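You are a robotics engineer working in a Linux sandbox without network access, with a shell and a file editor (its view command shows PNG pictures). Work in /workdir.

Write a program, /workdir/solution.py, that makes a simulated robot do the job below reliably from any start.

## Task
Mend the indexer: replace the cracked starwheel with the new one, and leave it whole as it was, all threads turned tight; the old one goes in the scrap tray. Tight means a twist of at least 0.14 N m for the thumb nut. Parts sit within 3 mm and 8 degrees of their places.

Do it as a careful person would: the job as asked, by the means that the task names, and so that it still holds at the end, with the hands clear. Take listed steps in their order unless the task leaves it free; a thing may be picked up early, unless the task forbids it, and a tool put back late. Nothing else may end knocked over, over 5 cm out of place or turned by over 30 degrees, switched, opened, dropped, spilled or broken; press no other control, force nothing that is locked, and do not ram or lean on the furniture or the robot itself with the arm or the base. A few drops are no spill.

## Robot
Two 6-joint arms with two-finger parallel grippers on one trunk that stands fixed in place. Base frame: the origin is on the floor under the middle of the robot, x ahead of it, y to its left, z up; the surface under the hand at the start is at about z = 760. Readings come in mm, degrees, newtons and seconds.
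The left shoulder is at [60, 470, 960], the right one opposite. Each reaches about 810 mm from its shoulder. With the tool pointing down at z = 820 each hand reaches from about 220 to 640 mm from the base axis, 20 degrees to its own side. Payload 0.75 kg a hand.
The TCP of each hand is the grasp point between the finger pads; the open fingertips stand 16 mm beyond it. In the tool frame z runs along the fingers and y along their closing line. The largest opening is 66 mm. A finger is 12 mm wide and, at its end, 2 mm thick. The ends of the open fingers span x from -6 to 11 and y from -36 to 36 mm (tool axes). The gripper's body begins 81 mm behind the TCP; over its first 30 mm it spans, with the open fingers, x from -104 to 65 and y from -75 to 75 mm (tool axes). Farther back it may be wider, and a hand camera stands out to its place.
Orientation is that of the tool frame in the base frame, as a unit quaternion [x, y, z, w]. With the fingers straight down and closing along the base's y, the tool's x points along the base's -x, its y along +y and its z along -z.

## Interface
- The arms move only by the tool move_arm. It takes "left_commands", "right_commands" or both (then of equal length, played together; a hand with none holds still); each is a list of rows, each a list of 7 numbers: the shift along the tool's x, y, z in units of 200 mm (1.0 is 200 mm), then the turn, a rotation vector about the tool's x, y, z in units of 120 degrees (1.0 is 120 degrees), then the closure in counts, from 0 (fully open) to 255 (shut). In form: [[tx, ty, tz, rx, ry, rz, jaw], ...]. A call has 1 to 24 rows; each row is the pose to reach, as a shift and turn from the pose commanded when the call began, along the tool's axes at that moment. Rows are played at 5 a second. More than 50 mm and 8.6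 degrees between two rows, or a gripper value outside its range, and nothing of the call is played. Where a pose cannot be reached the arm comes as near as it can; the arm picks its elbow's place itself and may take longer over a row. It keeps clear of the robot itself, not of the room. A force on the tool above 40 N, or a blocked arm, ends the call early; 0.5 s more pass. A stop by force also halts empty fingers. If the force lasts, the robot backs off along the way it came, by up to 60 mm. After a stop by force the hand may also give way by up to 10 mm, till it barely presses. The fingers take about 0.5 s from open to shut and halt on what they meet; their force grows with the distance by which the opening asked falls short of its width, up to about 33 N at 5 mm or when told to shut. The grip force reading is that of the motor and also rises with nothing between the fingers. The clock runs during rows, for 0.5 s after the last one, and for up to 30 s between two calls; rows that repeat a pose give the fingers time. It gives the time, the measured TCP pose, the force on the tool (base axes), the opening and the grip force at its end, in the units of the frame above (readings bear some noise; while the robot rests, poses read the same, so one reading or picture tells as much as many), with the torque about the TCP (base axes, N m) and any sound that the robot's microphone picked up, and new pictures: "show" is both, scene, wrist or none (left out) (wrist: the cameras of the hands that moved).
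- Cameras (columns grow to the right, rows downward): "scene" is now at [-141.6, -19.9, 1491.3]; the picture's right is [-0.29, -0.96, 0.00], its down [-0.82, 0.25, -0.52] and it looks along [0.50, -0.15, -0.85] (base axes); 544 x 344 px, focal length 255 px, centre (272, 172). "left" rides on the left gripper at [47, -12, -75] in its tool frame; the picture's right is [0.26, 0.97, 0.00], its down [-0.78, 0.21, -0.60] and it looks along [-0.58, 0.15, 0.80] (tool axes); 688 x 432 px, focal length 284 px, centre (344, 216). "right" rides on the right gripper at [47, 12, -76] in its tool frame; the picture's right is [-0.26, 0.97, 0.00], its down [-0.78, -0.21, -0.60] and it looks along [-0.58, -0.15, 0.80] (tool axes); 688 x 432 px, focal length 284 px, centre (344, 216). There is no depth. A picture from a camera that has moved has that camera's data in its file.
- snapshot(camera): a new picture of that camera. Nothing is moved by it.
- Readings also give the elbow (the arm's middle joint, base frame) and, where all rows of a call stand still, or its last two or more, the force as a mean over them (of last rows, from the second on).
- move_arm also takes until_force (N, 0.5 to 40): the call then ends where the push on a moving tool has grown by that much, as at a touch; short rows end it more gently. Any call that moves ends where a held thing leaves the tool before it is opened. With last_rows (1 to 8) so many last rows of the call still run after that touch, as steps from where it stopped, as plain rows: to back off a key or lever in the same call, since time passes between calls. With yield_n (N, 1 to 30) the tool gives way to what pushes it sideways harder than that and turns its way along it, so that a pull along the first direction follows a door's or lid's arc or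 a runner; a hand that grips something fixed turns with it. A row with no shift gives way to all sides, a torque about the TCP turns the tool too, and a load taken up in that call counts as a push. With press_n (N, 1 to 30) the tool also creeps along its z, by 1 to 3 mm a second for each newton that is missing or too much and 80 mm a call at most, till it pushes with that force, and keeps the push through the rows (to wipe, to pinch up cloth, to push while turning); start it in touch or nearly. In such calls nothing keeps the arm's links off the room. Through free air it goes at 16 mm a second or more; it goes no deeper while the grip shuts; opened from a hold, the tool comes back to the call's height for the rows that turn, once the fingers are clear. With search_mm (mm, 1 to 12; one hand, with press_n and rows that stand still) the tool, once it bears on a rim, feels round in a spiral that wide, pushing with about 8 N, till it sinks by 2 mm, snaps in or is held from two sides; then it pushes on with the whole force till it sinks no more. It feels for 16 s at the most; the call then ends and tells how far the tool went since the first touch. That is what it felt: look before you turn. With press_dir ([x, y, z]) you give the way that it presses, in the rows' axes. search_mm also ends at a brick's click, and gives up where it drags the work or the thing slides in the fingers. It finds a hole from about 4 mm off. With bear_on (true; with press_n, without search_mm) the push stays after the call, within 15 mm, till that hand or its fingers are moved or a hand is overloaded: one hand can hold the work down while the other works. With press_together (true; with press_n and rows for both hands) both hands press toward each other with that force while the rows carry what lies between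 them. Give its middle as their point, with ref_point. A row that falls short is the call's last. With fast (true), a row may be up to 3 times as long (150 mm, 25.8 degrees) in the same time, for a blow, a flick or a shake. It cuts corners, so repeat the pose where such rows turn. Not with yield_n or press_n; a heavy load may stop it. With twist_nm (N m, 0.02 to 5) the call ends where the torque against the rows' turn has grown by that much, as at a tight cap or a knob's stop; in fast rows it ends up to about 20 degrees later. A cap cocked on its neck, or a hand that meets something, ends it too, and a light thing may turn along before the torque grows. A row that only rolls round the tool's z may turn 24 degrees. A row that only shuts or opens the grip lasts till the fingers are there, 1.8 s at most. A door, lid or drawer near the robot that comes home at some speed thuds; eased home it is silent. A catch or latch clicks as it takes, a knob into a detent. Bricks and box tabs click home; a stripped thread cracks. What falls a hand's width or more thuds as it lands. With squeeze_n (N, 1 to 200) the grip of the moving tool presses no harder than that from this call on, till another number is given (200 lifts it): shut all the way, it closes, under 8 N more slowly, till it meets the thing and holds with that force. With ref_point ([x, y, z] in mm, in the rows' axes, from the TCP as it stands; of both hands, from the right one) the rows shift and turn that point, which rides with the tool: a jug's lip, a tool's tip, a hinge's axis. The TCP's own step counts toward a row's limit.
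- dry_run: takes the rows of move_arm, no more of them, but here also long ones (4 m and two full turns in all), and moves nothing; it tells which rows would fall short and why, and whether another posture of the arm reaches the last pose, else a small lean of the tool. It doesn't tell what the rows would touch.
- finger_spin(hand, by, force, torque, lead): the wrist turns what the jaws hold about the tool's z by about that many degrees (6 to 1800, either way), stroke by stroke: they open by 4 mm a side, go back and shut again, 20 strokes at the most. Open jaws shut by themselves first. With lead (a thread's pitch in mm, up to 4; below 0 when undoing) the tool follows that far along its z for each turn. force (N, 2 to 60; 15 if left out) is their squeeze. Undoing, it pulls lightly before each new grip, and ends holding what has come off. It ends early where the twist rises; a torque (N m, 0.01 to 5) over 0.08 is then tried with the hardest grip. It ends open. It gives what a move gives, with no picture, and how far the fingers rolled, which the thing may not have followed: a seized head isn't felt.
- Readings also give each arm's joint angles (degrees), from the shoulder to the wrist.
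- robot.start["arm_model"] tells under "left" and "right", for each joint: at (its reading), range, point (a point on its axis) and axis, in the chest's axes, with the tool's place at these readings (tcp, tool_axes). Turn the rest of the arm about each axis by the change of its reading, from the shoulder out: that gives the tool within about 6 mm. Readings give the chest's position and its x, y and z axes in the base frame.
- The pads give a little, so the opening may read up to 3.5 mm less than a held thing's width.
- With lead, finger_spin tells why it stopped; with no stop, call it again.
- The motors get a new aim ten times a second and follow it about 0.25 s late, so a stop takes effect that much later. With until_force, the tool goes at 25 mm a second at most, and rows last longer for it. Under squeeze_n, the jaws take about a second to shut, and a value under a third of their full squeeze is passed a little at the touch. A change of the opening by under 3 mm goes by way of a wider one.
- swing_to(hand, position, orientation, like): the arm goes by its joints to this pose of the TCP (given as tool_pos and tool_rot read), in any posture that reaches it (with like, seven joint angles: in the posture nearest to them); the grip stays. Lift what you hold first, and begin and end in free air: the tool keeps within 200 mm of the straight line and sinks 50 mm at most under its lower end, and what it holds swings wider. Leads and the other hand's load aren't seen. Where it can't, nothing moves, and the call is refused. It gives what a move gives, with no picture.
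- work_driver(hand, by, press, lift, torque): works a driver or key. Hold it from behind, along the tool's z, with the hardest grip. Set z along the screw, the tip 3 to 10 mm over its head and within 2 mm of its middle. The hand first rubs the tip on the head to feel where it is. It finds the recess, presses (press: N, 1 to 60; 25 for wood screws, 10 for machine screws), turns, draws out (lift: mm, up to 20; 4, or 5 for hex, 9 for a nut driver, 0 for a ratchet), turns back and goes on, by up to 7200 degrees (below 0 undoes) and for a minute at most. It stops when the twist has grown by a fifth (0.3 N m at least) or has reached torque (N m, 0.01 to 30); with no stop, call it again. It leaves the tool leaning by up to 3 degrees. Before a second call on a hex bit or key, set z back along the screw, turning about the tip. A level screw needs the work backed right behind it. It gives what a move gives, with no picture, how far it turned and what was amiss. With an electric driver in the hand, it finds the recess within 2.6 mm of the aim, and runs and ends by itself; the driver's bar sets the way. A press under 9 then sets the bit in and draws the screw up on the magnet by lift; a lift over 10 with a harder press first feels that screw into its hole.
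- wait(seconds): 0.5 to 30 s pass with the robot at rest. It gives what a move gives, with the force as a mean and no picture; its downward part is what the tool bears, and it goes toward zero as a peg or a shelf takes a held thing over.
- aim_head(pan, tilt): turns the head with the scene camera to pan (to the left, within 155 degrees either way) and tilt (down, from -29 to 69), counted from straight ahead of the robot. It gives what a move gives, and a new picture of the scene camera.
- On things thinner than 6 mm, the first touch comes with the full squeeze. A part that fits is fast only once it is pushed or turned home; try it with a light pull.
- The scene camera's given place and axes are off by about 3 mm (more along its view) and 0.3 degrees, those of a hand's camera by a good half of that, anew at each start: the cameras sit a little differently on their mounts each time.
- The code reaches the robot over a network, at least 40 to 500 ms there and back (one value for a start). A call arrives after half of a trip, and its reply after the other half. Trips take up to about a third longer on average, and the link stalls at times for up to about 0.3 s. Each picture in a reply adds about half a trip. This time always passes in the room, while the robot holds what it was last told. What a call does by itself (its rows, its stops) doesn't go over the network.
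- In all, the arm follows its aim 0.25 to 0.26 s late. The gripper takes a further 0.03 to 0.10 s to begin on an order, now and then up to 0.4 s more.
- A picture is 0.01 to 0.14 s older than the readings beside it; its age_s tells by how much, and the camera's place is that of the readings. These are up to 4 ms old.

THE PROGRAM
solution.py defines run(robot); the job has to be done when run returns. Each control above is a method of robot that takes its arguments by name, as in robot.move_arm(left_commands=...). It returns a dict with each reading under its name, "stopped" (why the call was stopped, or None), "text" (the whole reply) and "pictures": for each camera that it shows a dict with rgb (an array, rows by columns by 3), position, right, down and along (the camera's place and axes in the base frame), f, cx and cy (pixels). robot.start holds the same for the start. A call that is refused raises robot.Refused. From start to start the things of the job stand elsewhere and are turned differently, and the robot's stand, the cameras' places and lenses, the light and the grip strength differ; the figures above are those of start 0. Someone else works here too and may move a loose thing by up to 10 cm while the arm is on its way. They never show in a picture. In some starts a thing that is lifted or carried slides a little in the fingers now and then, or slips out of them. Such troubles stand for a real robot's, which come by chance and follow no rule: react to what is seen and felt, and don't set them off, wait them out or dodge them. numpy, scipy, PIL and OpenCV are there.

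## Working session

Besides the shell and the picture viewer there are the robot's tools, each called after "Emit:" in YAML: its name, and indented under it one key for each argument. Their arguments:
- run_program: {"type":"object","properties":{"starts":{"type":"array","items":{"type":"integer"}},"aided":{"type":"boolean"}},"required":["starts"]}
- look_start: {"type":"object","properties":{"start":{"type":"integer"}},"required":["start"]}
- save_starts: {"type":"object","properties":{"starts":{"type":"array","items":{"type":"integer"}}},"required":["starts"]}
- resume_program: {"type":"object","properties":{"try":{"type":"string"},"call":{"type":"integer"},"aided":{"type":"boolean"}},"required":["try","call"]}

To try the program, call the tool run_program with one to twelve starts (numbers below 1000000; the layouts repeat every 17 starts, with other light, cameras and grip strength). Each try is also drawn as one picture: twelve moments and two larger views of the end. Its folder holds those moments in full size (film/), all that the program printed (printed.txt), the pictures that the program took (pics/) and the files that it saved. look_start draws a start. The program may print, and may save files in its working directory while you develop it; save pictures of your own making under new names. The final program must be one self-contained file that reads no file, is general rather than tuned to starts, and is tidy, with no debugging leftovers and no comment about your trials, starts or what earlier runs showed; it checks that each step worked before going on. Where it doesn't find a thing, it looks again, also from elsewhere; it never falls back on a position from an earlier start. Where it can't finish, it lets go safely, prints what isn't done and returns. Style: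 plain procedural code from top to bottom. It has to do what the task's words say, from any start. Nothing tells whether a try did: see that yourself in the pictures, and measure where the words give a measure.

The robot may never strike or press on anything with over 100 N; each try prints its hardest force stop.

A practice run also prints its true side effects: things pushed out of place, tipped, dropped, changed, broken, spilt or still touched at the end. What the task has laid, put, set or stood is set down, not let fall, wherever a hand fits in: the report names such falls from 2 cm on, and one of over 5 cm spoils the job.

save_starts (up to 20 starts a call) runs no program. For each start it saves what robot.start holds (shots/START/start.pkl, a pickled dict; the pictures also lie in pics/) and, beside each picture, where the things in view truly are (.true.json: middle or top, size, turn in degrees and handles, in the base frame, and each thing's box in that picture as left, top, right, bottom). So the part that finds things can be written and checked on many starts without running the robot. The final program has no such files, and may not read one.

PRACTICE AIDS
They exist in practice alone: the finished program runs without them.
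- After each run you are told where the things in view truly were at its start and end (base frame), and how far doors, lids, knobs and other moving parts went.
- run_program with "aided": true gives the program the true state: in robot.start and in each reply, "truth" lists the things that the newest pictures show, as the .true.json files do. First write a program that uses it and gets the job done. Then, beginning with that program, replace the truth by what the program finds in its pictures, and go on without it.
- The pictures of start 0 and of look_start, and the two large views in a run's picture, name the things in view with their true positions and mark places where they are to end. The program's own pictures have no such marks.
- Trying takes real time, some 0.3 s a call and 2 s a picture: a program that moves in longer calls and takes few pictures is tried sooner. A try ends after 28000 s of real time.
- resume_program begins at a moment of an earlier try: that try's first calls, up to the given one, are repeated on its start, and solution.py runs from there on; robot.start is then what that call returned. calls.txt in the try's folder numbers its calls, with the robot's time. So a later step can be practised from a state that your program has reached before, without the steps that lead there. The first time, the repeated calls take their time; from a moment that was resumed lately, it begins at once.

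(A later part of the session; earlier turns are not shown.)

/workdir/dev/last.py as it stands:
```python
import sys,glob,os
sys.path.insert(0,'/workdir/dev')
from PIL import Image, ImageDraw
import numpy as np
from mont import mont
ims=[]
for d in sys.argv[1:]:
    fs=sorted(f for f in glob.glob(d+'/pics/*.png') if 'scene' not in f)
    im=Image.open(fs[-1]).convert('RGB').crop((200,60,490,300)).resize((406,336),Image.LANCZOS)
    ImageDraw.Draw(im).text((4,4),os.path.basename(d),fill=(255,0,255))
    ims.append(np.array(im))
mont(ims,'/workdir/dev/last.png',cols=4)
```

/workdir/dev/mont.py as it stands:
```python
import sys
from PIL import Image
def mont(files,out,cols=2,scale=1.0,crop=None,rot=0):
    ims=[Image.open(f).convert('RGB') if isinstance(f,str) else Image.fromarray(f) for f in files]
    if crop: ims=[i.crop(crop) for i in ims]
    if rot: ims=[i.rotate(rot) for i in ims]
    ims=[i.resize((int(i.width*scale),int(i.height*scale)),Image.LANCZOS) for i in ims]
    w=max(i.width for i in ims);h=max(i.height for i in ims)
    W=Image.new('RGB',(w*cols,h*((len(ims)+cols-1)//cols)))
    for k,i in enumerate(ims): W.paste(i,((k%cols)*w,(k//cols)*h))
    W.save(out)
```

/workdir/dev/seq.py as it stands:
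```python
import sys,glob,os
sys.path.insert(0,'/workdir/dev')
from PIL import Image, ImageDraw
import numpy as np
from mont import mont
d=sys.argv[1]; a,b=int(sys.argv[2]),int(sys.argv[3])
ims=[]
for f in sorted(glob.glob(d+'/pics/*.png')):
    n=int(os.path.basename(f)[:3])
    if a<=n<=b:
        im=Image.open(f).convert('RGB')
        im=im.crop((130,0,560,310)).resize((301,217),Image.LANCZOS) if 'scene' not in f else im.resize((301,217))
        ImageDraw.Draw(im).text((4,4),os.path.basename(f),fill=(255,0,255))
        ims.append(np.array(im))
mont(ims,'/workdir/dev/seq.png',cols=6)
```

View /workdir/dev/last.png

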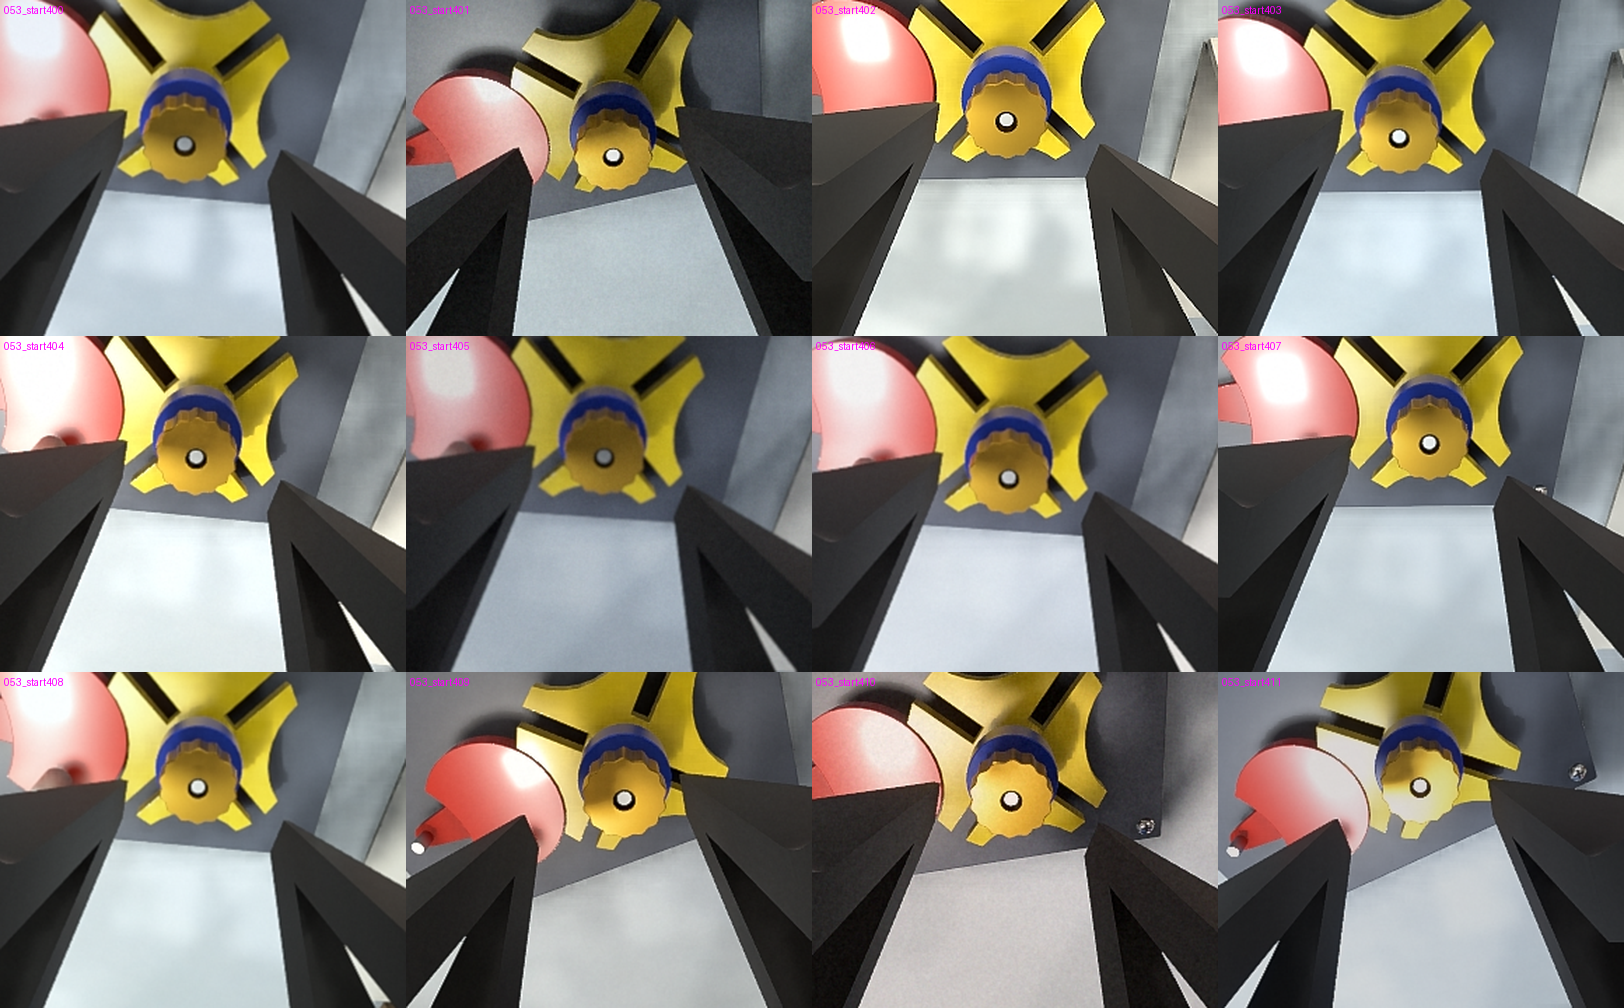

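Emit:
run_program:
  starts: [412,413,414,415,416,417,418,419,420,421,422,423]
  aided: false

```text
start 412: the program ran to its end; ended at 754 s after 465 calls; force stops 0; side effects: none; picture: runs/054_start412/film.png
truly, at the start (base frame, mm): new starwheel middle [480.0, -241.0, 770.0], turned -161.0 degrees; thrust collar middle [460.0, -38.0, 817.0], turned -90.0 degrees; thumb nut middle [460.0, -38.0, 831.0], turned -90.0 degrees; cracked starwheel middle [460.0, -38.0, 801.0], turned -90.0 degrees; scrap tray top [370.0, 120.0, 764.0], turned -90.0 degrees; scrap tray middle [370.0, 120.0, 771.0], turned -90.0 degrees; driver disc middle [462.0, -95.0, 794.0], turned to 0.0 degrees (shut 0.0, open 360.0); indexer leaflet middle [545.0, 297.0, 893.0], turned -91.0 degrees
truly, at the end (base frame, mm): new starwheel middle [460.0, -38.0, 801.0], turned -91.0 degrees; thrust collar middle [460.0, -38.0, 817.0], turned -90.0 degrees; thumb nut middle [460.0, -38.0, 831.0], turned 15.0 degrees; cracked starwheel middle [374.0, 115.0, 774.0], turned -90.0 degrees; scrap tray top [370.0, 120.0, 764.0], turned -90.0 degrees; indexer leaflet middle [545.0, 297.0, 893.0], turned -91.0 degrees; scrap tray middle [370.0, 120.0, 771.0], turned -90.0 degrees; driver disc middle [462.0, -95.0, 794.0], turned to 0.6 degrees (shut 0.0, open 360.0)
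truly, parts that move: driver disc turns from 0 (shut) to 360 (open) degrees: 0 at the start, 0 to 0.7 on the way, 0.6 at the end
The indexer is mended and the cracked starwheel is in the scrap tray.

start 413: the program ran to its end; ended at 632 s after 428 calls; force stops 0; side effects: none; picture: runs/054_start413/film.png
truly, at the start (base frame, mm): new starwheel middle [332.0, -176.0, 770.0], turned 133.0 degrees; thrust collar middle [410.0, 62.0, 817.0], turned -90.0 degrees; thumb nut middle [410.0, 62.0, 831.0], turned -90.0 degrees; cracked starwheel middle [410.0, 62.0, 801.0], turned -90.0 degrees; scrap tray top [320.0, 220.0, 764.0], turned -90.0 degrees; driver disc middle [412.0, 5.0, 794.0], turned to 0.0 degrees (shut 0.0, open 360.0); scrap tray middle [320.0, 220.0, 771.0], turned -90.0 degrees; indexer leaflet middle [499.0, 359.0, 893.0], turned -90.0 degrees
truly, at the end (base frame, mm): new starwheel middle [410.0, 62.0, 801.0], turned 180.0 degrees; thrust collar middle [410.0, 62.0, 817.0], turned -89.0 degrees; thumb nut middle [410.0, 62.0, 831.0], turned -116.0 degrees; cracked starwheel middle [327.0, 221.0, 774.0], turned -90.0 degrees; scrap tray top [320.0, 220.0, 764.0], turned -90.0 degrees; scrap tray middle [320.0, 220.0, 771.0], turned -90.0 degrees; indexer leaflet middle [499.0, 359.0, 893.0], turned -90.0 degrees; driver disc middle [412.0, 5.0, 794.0], turned to -1.2 degrees (shut 0.0, open 360.0)
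truly, parts that move: driver disc turns from 0 (shut) to 360 (open) degrees: 0 at the start, -1.2 to 0 on the way, -1.2 at the end
The indexer is mended and the cracked starwheel is in the scrap tray.

start 414: the program ran to its end; ended at 581 s after 376 calls; force stops 0; side effects: none; picture: runs/054_start414/film.png
truly, at the start (base frame, mm): new starwheel middle [438.0, -118.0, 770.0], turned -16.0 degrees; thrust collar middle [410.0, 112.0, 817.0], turned -90.0 degrees; thumb nut middle [410.0, 112.0, 831.0], turned -90.0 degrees; cracked starwheel middle [410.0, 112.0, 801.0], turned -90.0 degrees; scrap tray top [320.0, 270.0, 764.0], turned -90.0 degrees; indexer leaflet middle [497.0, 426.0, 893.0], turned -89.0 degrees; driver disc middle [412.0, 55.0, 794.0], turned to 0.0 degrees (shut 0.0, open 360.0); scrap tray middle [320.0, 270.0, 771.0], turned -90.0 degrees
truly, at the end (base frame, mm): new starwheel middle [410.0, 112.0, 801.0], turned 0.0 degrees; thrust collar middle [410.0, 112.0, 817.0], turned -91.0 degrees; thumb nut middle [410.0, 112.0, 831.0], turned -110.0 degrees; cracked starwheel middle [319.0, 270.0, 774.0], turned -90.0 degrees; scrap tray top [320.0, 270.0, 764.0], turned -90.0 degrees; scrap tray middle [320.0, 270.0, 771.0], turned -90.0 degrees; indexer leaflet middle [497.0, 426.0, 893.0], turned -89.0 degrees; driver disc middle [412.0, 55.0, 794.0], turned to 0.4 degrees (shut 0.0, open 360.0)
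truly, parts that move: driver disc turns from 0 (shut) to 360 (open) degrees: 0 at the start, 0 to 0.4 on the way, 0.4 at the end
The indexer is mended and the cracked starwheel is in the scrap tray.

start 415: the program ran to its end; ended at 611 s after 417 calls; force stops 0; side effects: none; picture: runs/054_start415/film.png
truly, at the start (base frame, mm): new starwheel middle [409.0, -275.0, 770.0], turned -67.0 degrees; thrust collar middle [410.0, -38.0, 817.0], turned -90.0 degrees; thumb nut middle [410.0, -38.0, 831.0], turned -90.0 degrees; cracked starwheel middle [410.0, -38.0, 801.0], turned -90.0 degrees; scrap tray top [320.0, 120.0, 764.0], turned -90.0 degrees; scrap tray middle [320.0, 120.0, 771.0], turned -90.0 degrees; driver disc middle [412.0, -95.0, 794.0], turned to 0.0 degrees (shut 0.0, open 360.0); indexer leaflet middle [501.0, 275.0, 893.0], turned -90.0 degrees
truly, at the end (base frame, mm): new starwheel middle [410.0, -38.0, 801.0], turned -1.0 degrees; thumb nut middle [410.0, -38.0, 831.0], turned -10.0 degrees; cracked starwheel middle [323.0, 116.0, 774.0], turned -90.0 degrees; scrap tray top [320.0, 120.0, 764.0], turned -90.0 degrees; indexer leaflet middle [501.0, 275.0, 893.0], turned -90.0 degrees; scrap tray middle [320.0, 120.0, 771.0], turned -90.0 degrees; driver disc middle [412.0, -95.0, 794.0], turned to 0.7 degrees (shut 0.0, open 360.0)
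truly, parts that move: driver disc turns from 0 (shut) to 360 (open) degrees: 0 at the start, 0 to 0.7 on the way, 0.7 at the end
The indexer is mended and the cracked starwheel is in the scrap tray.

start 416: the program ran to its end; ended at 676 s after 425 calls; force stops 0; side effects: none; picture: runs/054_start416/film.png
truly, at the start (base frame, mm): new starwheel middle [422.0, -256.0, 770.0], turned 113.0 degrees; thrust collar middle [460.0, -38.0, 817.0], turned -90.0 degrees; thumb nut middle [460.0, -38.0, 831.0], turned -90.0 degrees; cracked starwheel middle [460.0, -38.0, 801.0], turned -90.0 degrees; scrap tray top [370.0, 120.0, 764.0], turned -90.0 degrees; scrap tray middle [370.0, 120.0, 771.0], turned -90.0 degrees; driver disc middle [462.0, -95.0, 794.0], turned to 0.0 degrees (shut 0.0, open 360.0); indexer leaflet middle [545.0, 270.0, 893.0], turned -89.0 degrees
truly, at the end (base frame, mm): new starwheel middle [460.0, -38.0, 801.0], turned 179.0 degrees; thumb nut middle [460.0, -38.0, 831.0], turned -15.0 degrees; cracked starwheel middle [372.0, 113.0, 774.0], turned -90.0 degrees; scrap tray top [370.0, 120.0, 764.0], turned -90.0 degrees; scrap tray middle [370.0, 120.0, 771.0], turned -90.0 degrees; indexer leaflet middle [545.0, 270.0, 893.0], turned -89.0 degrees; driver disc middle [462.0, -95.0, 794.0], turned to 0.3 degrees (shut 0.0, open 360.0)
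truly, parts that move: driver disc turns from 0 (shut) to 360 (open) degrees: 0 at the start, 0 to 0.3 on the way, 0.3 at the end
The indexer is mended and the cracked starwheel is in the scrap tray.

start 417: the program ran to its end; ended at 629 s after 398 calls; force stops 0; side effects: none; picture: runs/054_start417/film.png
truly, at the start (base frame, mm): new starwheel middle [338.0, -243.0, 770.0], turned -55.0 degrees; thrust collar middle [410.0, 12.0, 817.0], turned -90.0 degrees; thumb nut middle [410.0, 12.0, 831.0], turned -90.0 degrees; cracked starwheel middle [410.0, 12.0, 801.0], turned -90.0 degrees; scrap tray top [320.0, 170.0, 764.0], turned -90.0 degrees; driver disc middle [412.0, -45.0, 794.0], turned to 0.0 degrees (shut 0.0, open 360.0); scrap tray middle [320.0, 170.0, 771.0], turned -90.0 degrees; indexer leaflet middle [501.0, 325.0, 893.0], turned -90.0 degrees
truly, at the end (base frame, mm): new starwheel middle [410.0, 12.0, 801.0], turned 0.0 degrees; thrust collar middle [410.0, 12.0, 817.0], turned -105.0 degrees; thumb nut middle [410.0, 12.0, 831.0], turned -112.0 degrees; cracked starwheel middle [322.0, 164.0, 774.0], turned -90.0 degrees; scrap tray top [320.0, 170.0, 764.0], turned -90.0 degrees; scrap tray middle [320.0, 170.0, 771.0], turned -90.0 degrees; indexer leaflet middle [501.0, 325.0, 893.0], turned -90.0 degrees; driver disc middle [412.0, -45.0, 794.0], turned to -0.5 degrees (shut 0.0, open 360.0)
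truly, parts that move: driver disc turns from 0 (shut) to 360 (open) degrees: 0 at the start, -0.5 to 0 on the way, -0.5 at the end
The indexer is mended and the cracked starwheel is in the scrap tray.

start 418: the program ran to its end; ended at 687 s after 450 calls; force stops 0; side effects: none; picture: runs/054_start418/film.png
truly, at the start (base frame, mm): new starwheel middle [496.0, -281.0, 770.0], turned 157.0 degrees; thrust collar middle [460.0, -38.0, 817.0], turned -90.0 degrees; thumb nut middle [460.0, -38.0, 831.0], turned -90.0 degrees; cracked starwheel middle [460.0, -38.0, 801.0], turned -90.0 degrees; scrap tray top [370.0, 120.0, 764.0], turned -90.0 degrees; scrap tray middle [370.0, 120.0, 771.0], turned -90.0 degrees; driver disc middle [462.0, -95.0, 794.0], turned to 0.0 degrees (shut 0.0, open 360.0); indexer leaflet middle [546.0, 289.0, 893.0], turned -89.0 degrees
truly, at the end (base frame, mm): new starwheel middle [460.0, -38.0, 801.0], turned 179.0 degrees; thrust collar middle [460.0, -38.0, 817.0], turned -91.0 degrees; thumb nut middle [460.0, -38.0, 831.0], turned 11.0 degrees; cracked starwheel middle [374.0, 124.0, 774.0], turned -91.0 degrees; scrap tray top [370.0, 120.0, 764.0], turned -90.0 degrees; indexer leaflet middle [546.0, 289.0, 893.0], turned -89.0 degrees; scrap tray middle [370.0, 120.0, 771.0], turned -90.0 degrees; driver disc middle [462.0, -95.0, 794.0], turned to 0.6 degrees (shut 0.0, open 360.0)
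truly, parts that move: driver disc turns from 0 (shut) to 360 (open) degrees: 0 at the start, 0 to 0.6 on the way, 0.6 at the end
The indexer is mended and the cracked starwheel is in the scrap tray.

start 419: the program ran to its end; ended at 596 s after 431 calls; force stops 0; side effects: none; picture: runs/054_start419/film.png
truly, at the start (base frame, mm): new starwheel middle [442.0, -265.0, 770.0], turned -130.0 degrees; thrust collar middle [410.0, 12.0, 817.0], turned -90.0 degrees; thumb nut middle [410.0, 12.0, 831.0], turned -90.0 degrees; cracked starwheel middle [410.0, 12.0, 801.0], turned -90.0 degrees; scrap tray top [320.0, 170.0, 764.0], turned -90.0 degrees; driver disc middle [412.0, -45.0, 794.0], turned to 0.0 degrees (shut 0.0, open 360.0); scrap tray middle [320.0, 170.0, 771.0], turned -90.0 degrees; indexer leaflet middle [498.0, 311.0, 893.0], turned -89.0 degrees
truly, at the end (base frame, mm): new starwheel middle [410.0, 12.0, 801.0], turned -89.0 degrees; thrust collar middle [410.0, 12.0, 817.0], turned -89.0 degrees; thumb nut middle [410.0, 12.0, 831.0], turned -115.0 degrees; cracked starwheel middle [326.0, 159.0, 774.0], turned -89.0 degrees; scrap tray top [320.0, 170.0, 764.0], turned -90.0 degrees; scrap tray middle [320.0, 170.0, 771.0], turned -90.0 degrees; indexer leaflet middle [498.0, 311.0, 893.0], turned -89.0 degrees; driver disc middle [412.0, -45.0, 794.0], turned to 0.2 degrees (shut 0.0, open 360.0)
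truly, parts that move: driver disc turns from 0 (shut) to 360 (open) degrees: 0 at the start, 0 to 0.2 on the way, 0.2 at the end
The indexer is mended and the cracked starwheel is in the scrap tray.

start 420: the program ran to its end; ended at 697 s after 446 calls; force stops 0; side effects: none; picture: runs/054_start420/film.png
truly, at the start (base frame, mm): new starwheel middle [424.0, -152.0, 770.0], turned -82.0 degrees; thrust collar middle [410.0, 12.0, 817.0], turned -90.0 degrees; thumb nut middle [410.0, 12.0, 831.0], turned -90.0 degrees; cracked starwheel middle [410.0, 12.0, 801.0], turned -90.0 degrees; scrap tray top [320.0, 170.0, 764.0], turned -90.0 degrees; scrap tray middle [320.0, 170.0, 771.0], turned -90.0 degrees; driver disc middle [412.0, -45.0, 794.0], turned to 0.0 degrees (shut 0.0, open 360.0); indexer leaflet middle [493.0, 321.0, 893.0], turned -89.0 degrees
truly, at the end (base frame, mm): new starwheel middle [410.0, 12.0, 801.0], turned -90.0 degrees; thrust collar middle [410.0, 12.0, 817.0], turned -90.0 degrees; thumb nut middle [410.0, 12.0, 831.0], turned -116.0 degrees; cracked starwheel middle [324.0, 162.0, 774.0], turned -90.0 degrees; scrap tray top [320.0, 169.0, 764.0], turned -90.0 degrees; scrap tray middle [320.0, 169.0, 771.0], turned -90.0 degrees; indexer leaflet middle [493.0, 321.0, 893.0], turned -89.0 degrees; driver disc middle [412.0, -45.0, 794.0], turned to 0.1 degrees (shut 0.0, open 360.0)
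truly, parts that move: driver disc turns from 0 (shut) to 360 (open) degrees: 0 at the start, 0 to 0.1 on the way, 0.1 at the end
The indexer is mended and the cracked starwheel is in the scrap tray.

start 421: the program ran to its end; ended at 671 s after 426 calls; force stops 0; side effects: none; picture: runs/054_start421/film.png
truly, at the start (base frame, mm): new starwheel middle [352.0, -281.0, 770.0], turned 118.0 degrees; thrust collar middle [410.0, 12.0, 817.0], turned -90.0 degrees; thumb nut middle [410.0, 12.0, 831.0], turned -90.0 degrees; cracked starwheel middle [410.0, 12.0, 801.0], turned -90.0 degrees; scrap tray top [320.0, 170.0, 764.0], turned -90.0 degrees; scrap tray middle [320.0, 170.0, 771.0], turned -90.0 degrees; driver disc middle [412.0, -45.0, 794.0], turned to 0.0 degrees (shut 0.0, open 360.0); indexer leaflet middle [495.0, 327.0, 893.0], turned -91.0 degrees
truly, at the end (base frame, mm): new starwheel middle [410.0, 12.0, 801.0], turned 180.0 degrees; thrust collar middle [410.0, 12.0, 817.0], turned -91.0 degrees; thumb nut middle [410.0, 12.0, 831.0], turned -112.0 degrees; cracked starwheel middle [329.0, 166.0, 774.0], turned -90.0 degrees; scrap tray top [320.0, 170.0, 764.0], turned -90.0 degrees; scrap tray middle [320.0, 170.0, 771.0], turned -90.0 degrees; indexer leaflet middle [495.0, 327.0, 893.0], turned -91.0 degrees; driver disc middle [412.0, -45.0, 794.0], turned to 0.9 degrees (shut 0.0, open 360.0)
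truly, parts that move: driver disc turns from 0 (shut) to 360 (open) degrees: 0 at the start, -0.5 to 0.9 on the way, 0.9 at the end
The indexer is mended and the cracked starwheel is in the scrap tray.

start 422: the program ran to its end; ended at 591 s after 415 calls; force stops 0; side effects: none; picture: runs/054_start422/film.png
truly, at the start (base frame, mm): new starwheel middle [315.0, -176.0, 770.0], turned 42.0 degrees; thrust collar middle [410.0, 12.0, 817.0], turned -90.0 degrees; thumb nut middle [410.0, 12.0, 831.0], turned -90.0 degrees; cracked starwheel middle [410.0, 12.0, 801.0], turned -90.0 degrees; scrap tray top [320.0, 170.0, 764.0], turned -90.0 degrees; scrap tray middle [320.0, 170.0, 771.0], turned -90.0 degrees; driver disc middle [412.0, -45.0, 794.0], turned to 0.0 degrees (shut 0.0, open 360.0); indexer leaflet middle [501.0, 325.0, 893.0], turned -90.0 degrees
truly, at the end (base frame, mm): new starwheel middle [410.0, 12.0, 801.0], turned 90.0 degrees; thrust collar middle [410.0, 12.0, 817.0], turned -87.0 degrees; thumb nut middle [410.0, 12.0, 831.0], turned -116.0 degrees; cracked starwheel middle [322.0, 166.0, 774.0], turned -90.0 degrees; scrap tray top [320.0, 170.0, 764.0], turned -90.0 degrees; scrap tray middle [320.0, 170.0, 771.0], turned -90.0 degrees; indexer leaflet middle [501.0, 325.0, 893.0], turned -90.0 degrees; driver disc middle [412.0, -45.0, 794.0], turned to -0.0 degrees (shut 0.0, open 360.0)
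truly, parts that move: driver disc turns from 0 (shut) to 360 (open) degrees: 0 at the start, 0 to 0 on the way, -0 at the end
The indexer is mended and the cracked starwheel is in the scrap tray.

start 423: the program ran to its end; ended at 564 s after 405 calls; force stops 0; side effects: none; picture: runs/054_start423/film.png
truly, at the start (base frame, mm): new starwheel middle [480.0, -116.0, 770.0], turned 36.0 degrees; thrust collar middle [460.0, 62.0, 817.0], turned -90.0 degrees; thumb nut middle [460.0, 62.0, 831.0], turned -90.0 degrees; cracked starwheel middle [460.0, 62.0, 801.0], turned -90.0 degrees; scrap tray top [370.0, 220.0, 764.0], turned -90.0 degrees; driver disc middle [462.0, 5.0, 794.0], turned to 0.0 degrees (shut 0.0, open 360.0); scrap tray middle [370.0, 220.0, 771.0], turned -90.0 degrees; indexer leaflet middle [551.0, 375.0, 893.0], turned -90.0 degrees
truly, at the end (base frame, mm): new starwheel middle [460.0, 62.0, 801.0], turned 90.0 degrees; thrust collar middle [460.0, 62.0, 817.0], turned -90.0 degrees; thumb nut middle [460.0, 62.0, 831.0], turned -114.0 degrees; cracked starwheel middle [370.0, 213.0, 774.0], turned -91.0 degrees; scrap tray top [370.0, 220.0, 764.0], turned -90.0 degrees; scrap tray middle [370.0, 220.0, 771.0], turned -90.0 degrees; indexer leaflet middle [551.0, 375.0, 893.0], turned -90.0 degrees; driver disc middle [462.0, 5.0, 794.0], turned to -0.0 degrees (shut 0.0, open 360.0)
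truly, parts that move: driver disc turns from 0 (shut) to 360 (open) degrees: 0 at the start, 0 to 0 on the way, -0 at the end
The indexer is mended and the cracked starwheel is in the scrap tray.
```

```bash
cd /workdir; python3 dev/last.py runs/054_*; for d in runs/054_*; do echo $d $(grep -c snapshot $d/calls.txt) $(grep -c aim_head $d/calls.txt); done; cmp solution.py dev/final_c.py && echo same; cmp solution.py runs/054_start423/solution.py && echo same_as_run; python3 dev/seq.py runs/053_start404 100 999
```

```text
runs/054_start412 38 1
runs/054_start413 42 1
runs/054_start414 37 1
runs/054_start415 36 1
runs/054_start416 38 1
runs/054_start417 39 1
runs/054_start418 36 1
runs/054_start419 40 1
runs/054_start420 42 1
runs/054_start421 40 1
runs/054_start422 38 1
runs/054_start423 38 1
same
same_as_run
```

View /workdir/dev/last.png

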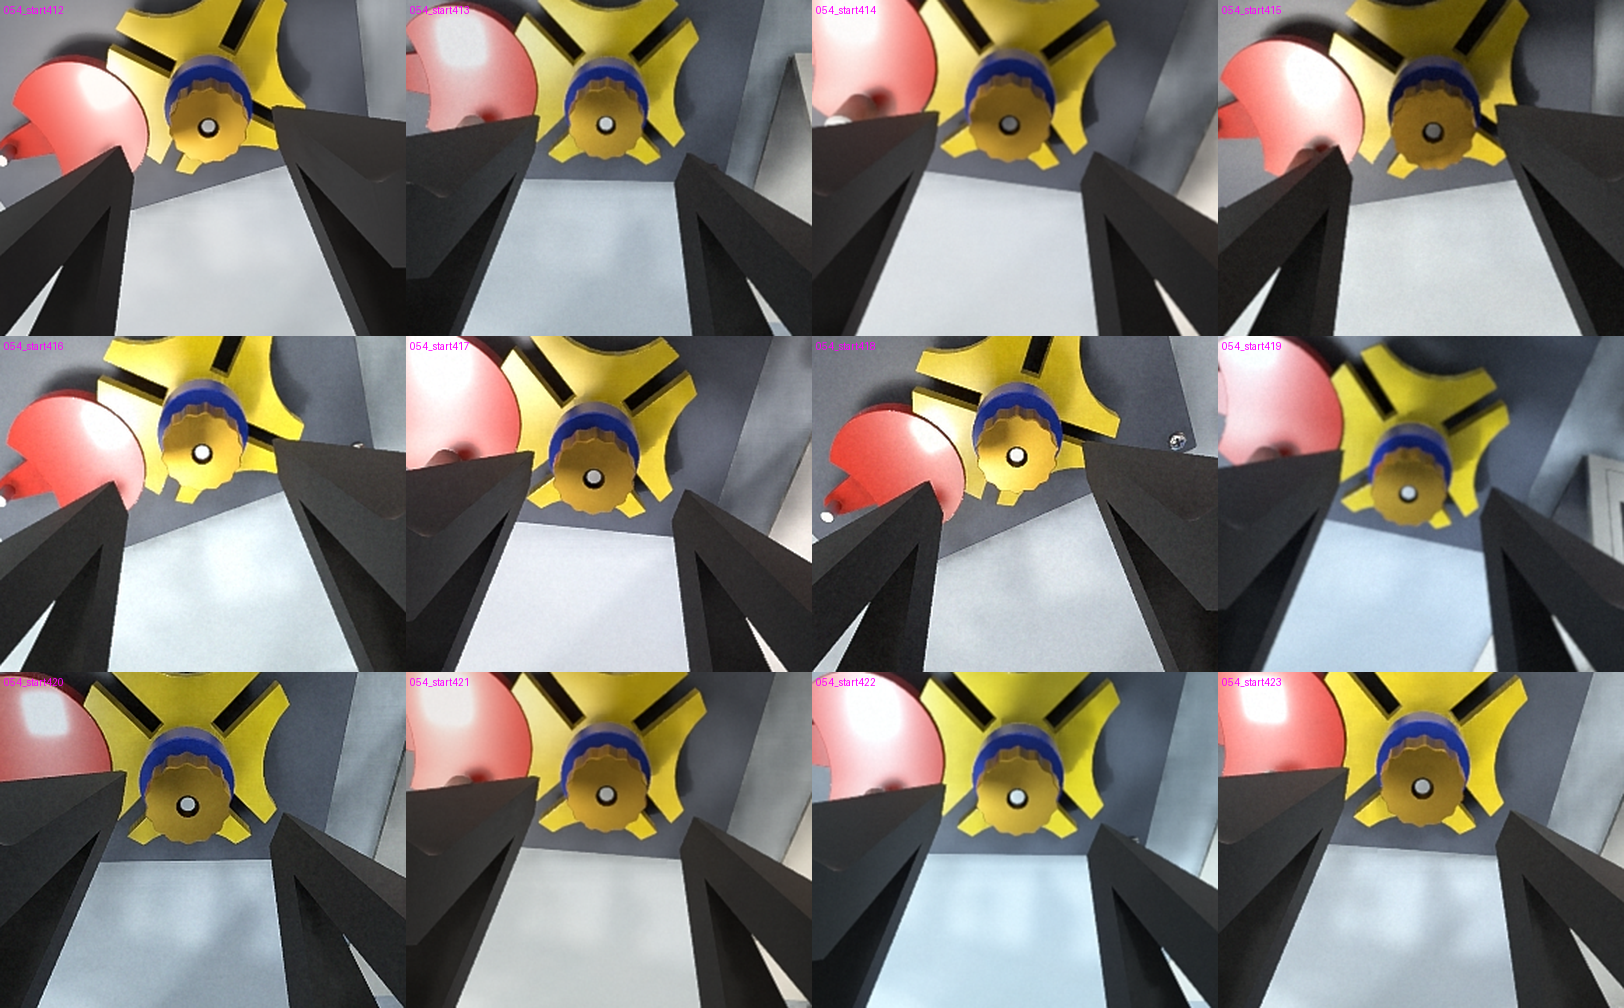

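View /workdir/dev/seq.png

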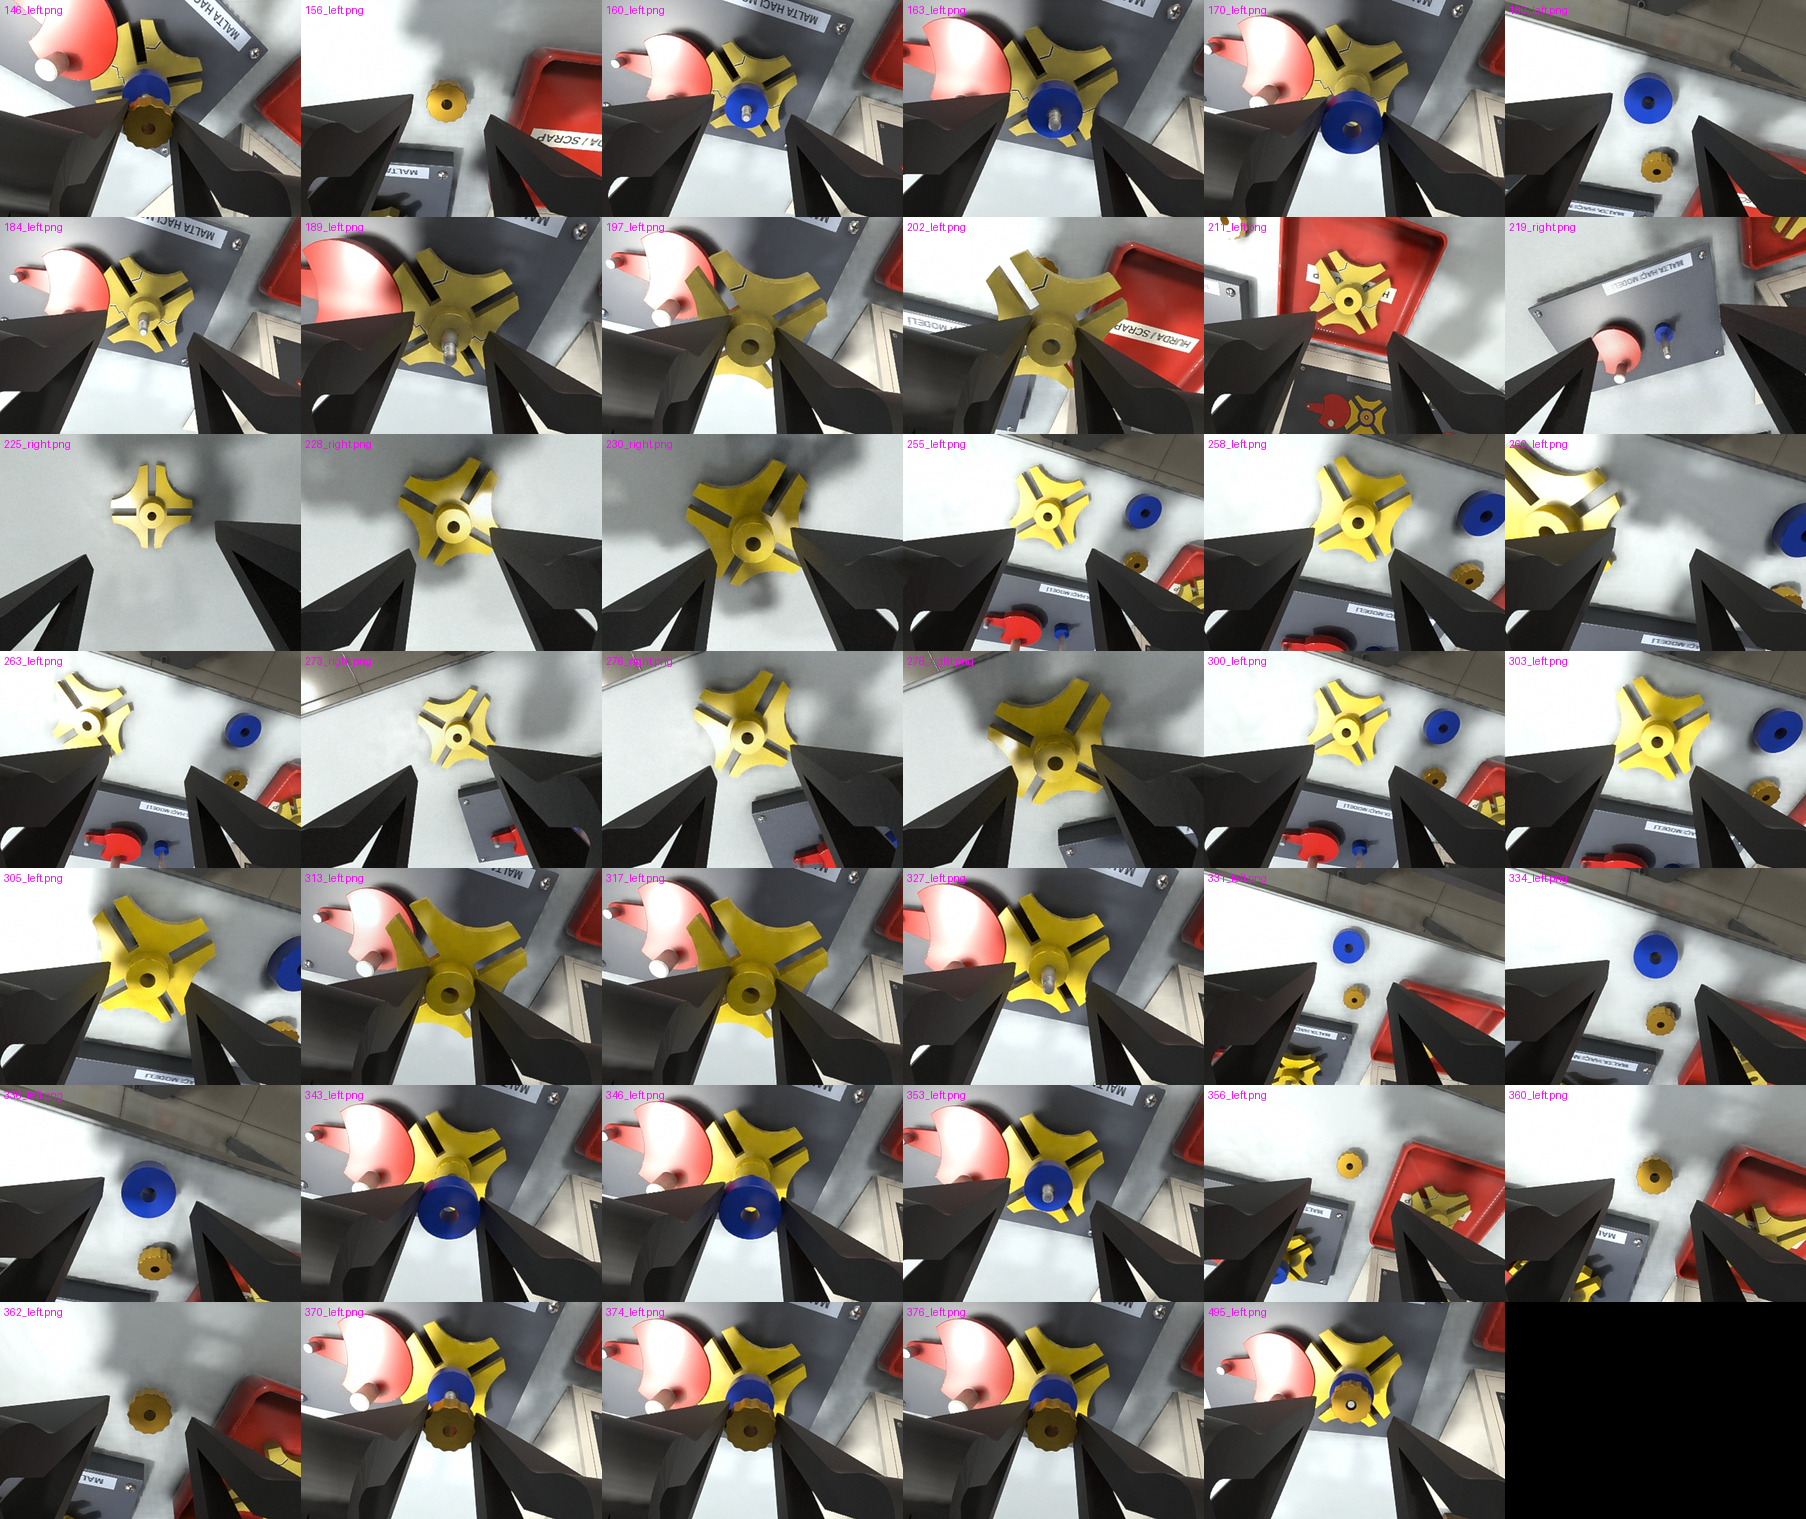

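```bash
cd /workdir && md5sum solution.py dev/final_c.py && wc -l solution.py && ls runs | tail -30 && for s in 413 420 401 419 421; do d=$(ls -d runs/05[34]_start$s); echo "== $d"; cat $d/printed.txt; python3 dev/seq.py $d 100 999 && cp dev/seq.png dev/seq_$s.png; done
```

```text
58077b809e9df8b95383af2cfb69b1e0  solution.py
58077b809e9df8b95383af2cfb69b1e0  dev/final_c.py
1321 solution.py
052_start12
052_start14
052_start16
052_start2
052_start3
052_start6
053_start400
053_start401
053_start402
053_start403
053_start404
053_start405
053_start406
053_start407
053_start408
053_start409
053_start410
053_start411
054_start412
054_start413
054_start414
054_start415
054_start416
054_start417
054_start418
054_start419
054_start420
054_start421
054_start422
054_start423
== runs/054_start413
The indexer is mended and the cracked starwheel is in the scrap tray.
== runs/054_start420
The indexer is mended and the cracked starwheel is in the scrap tray.
== runs/053_start401
The indexer is mended and the cracked starwheel is in the scrap tray.
== runs/054_start419
The indexer is mended and the cracked starwheel is in the scrap tray.
== runs/054_start421
The indexer is mended and the cracked starwheel is in the scrap tray.
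```

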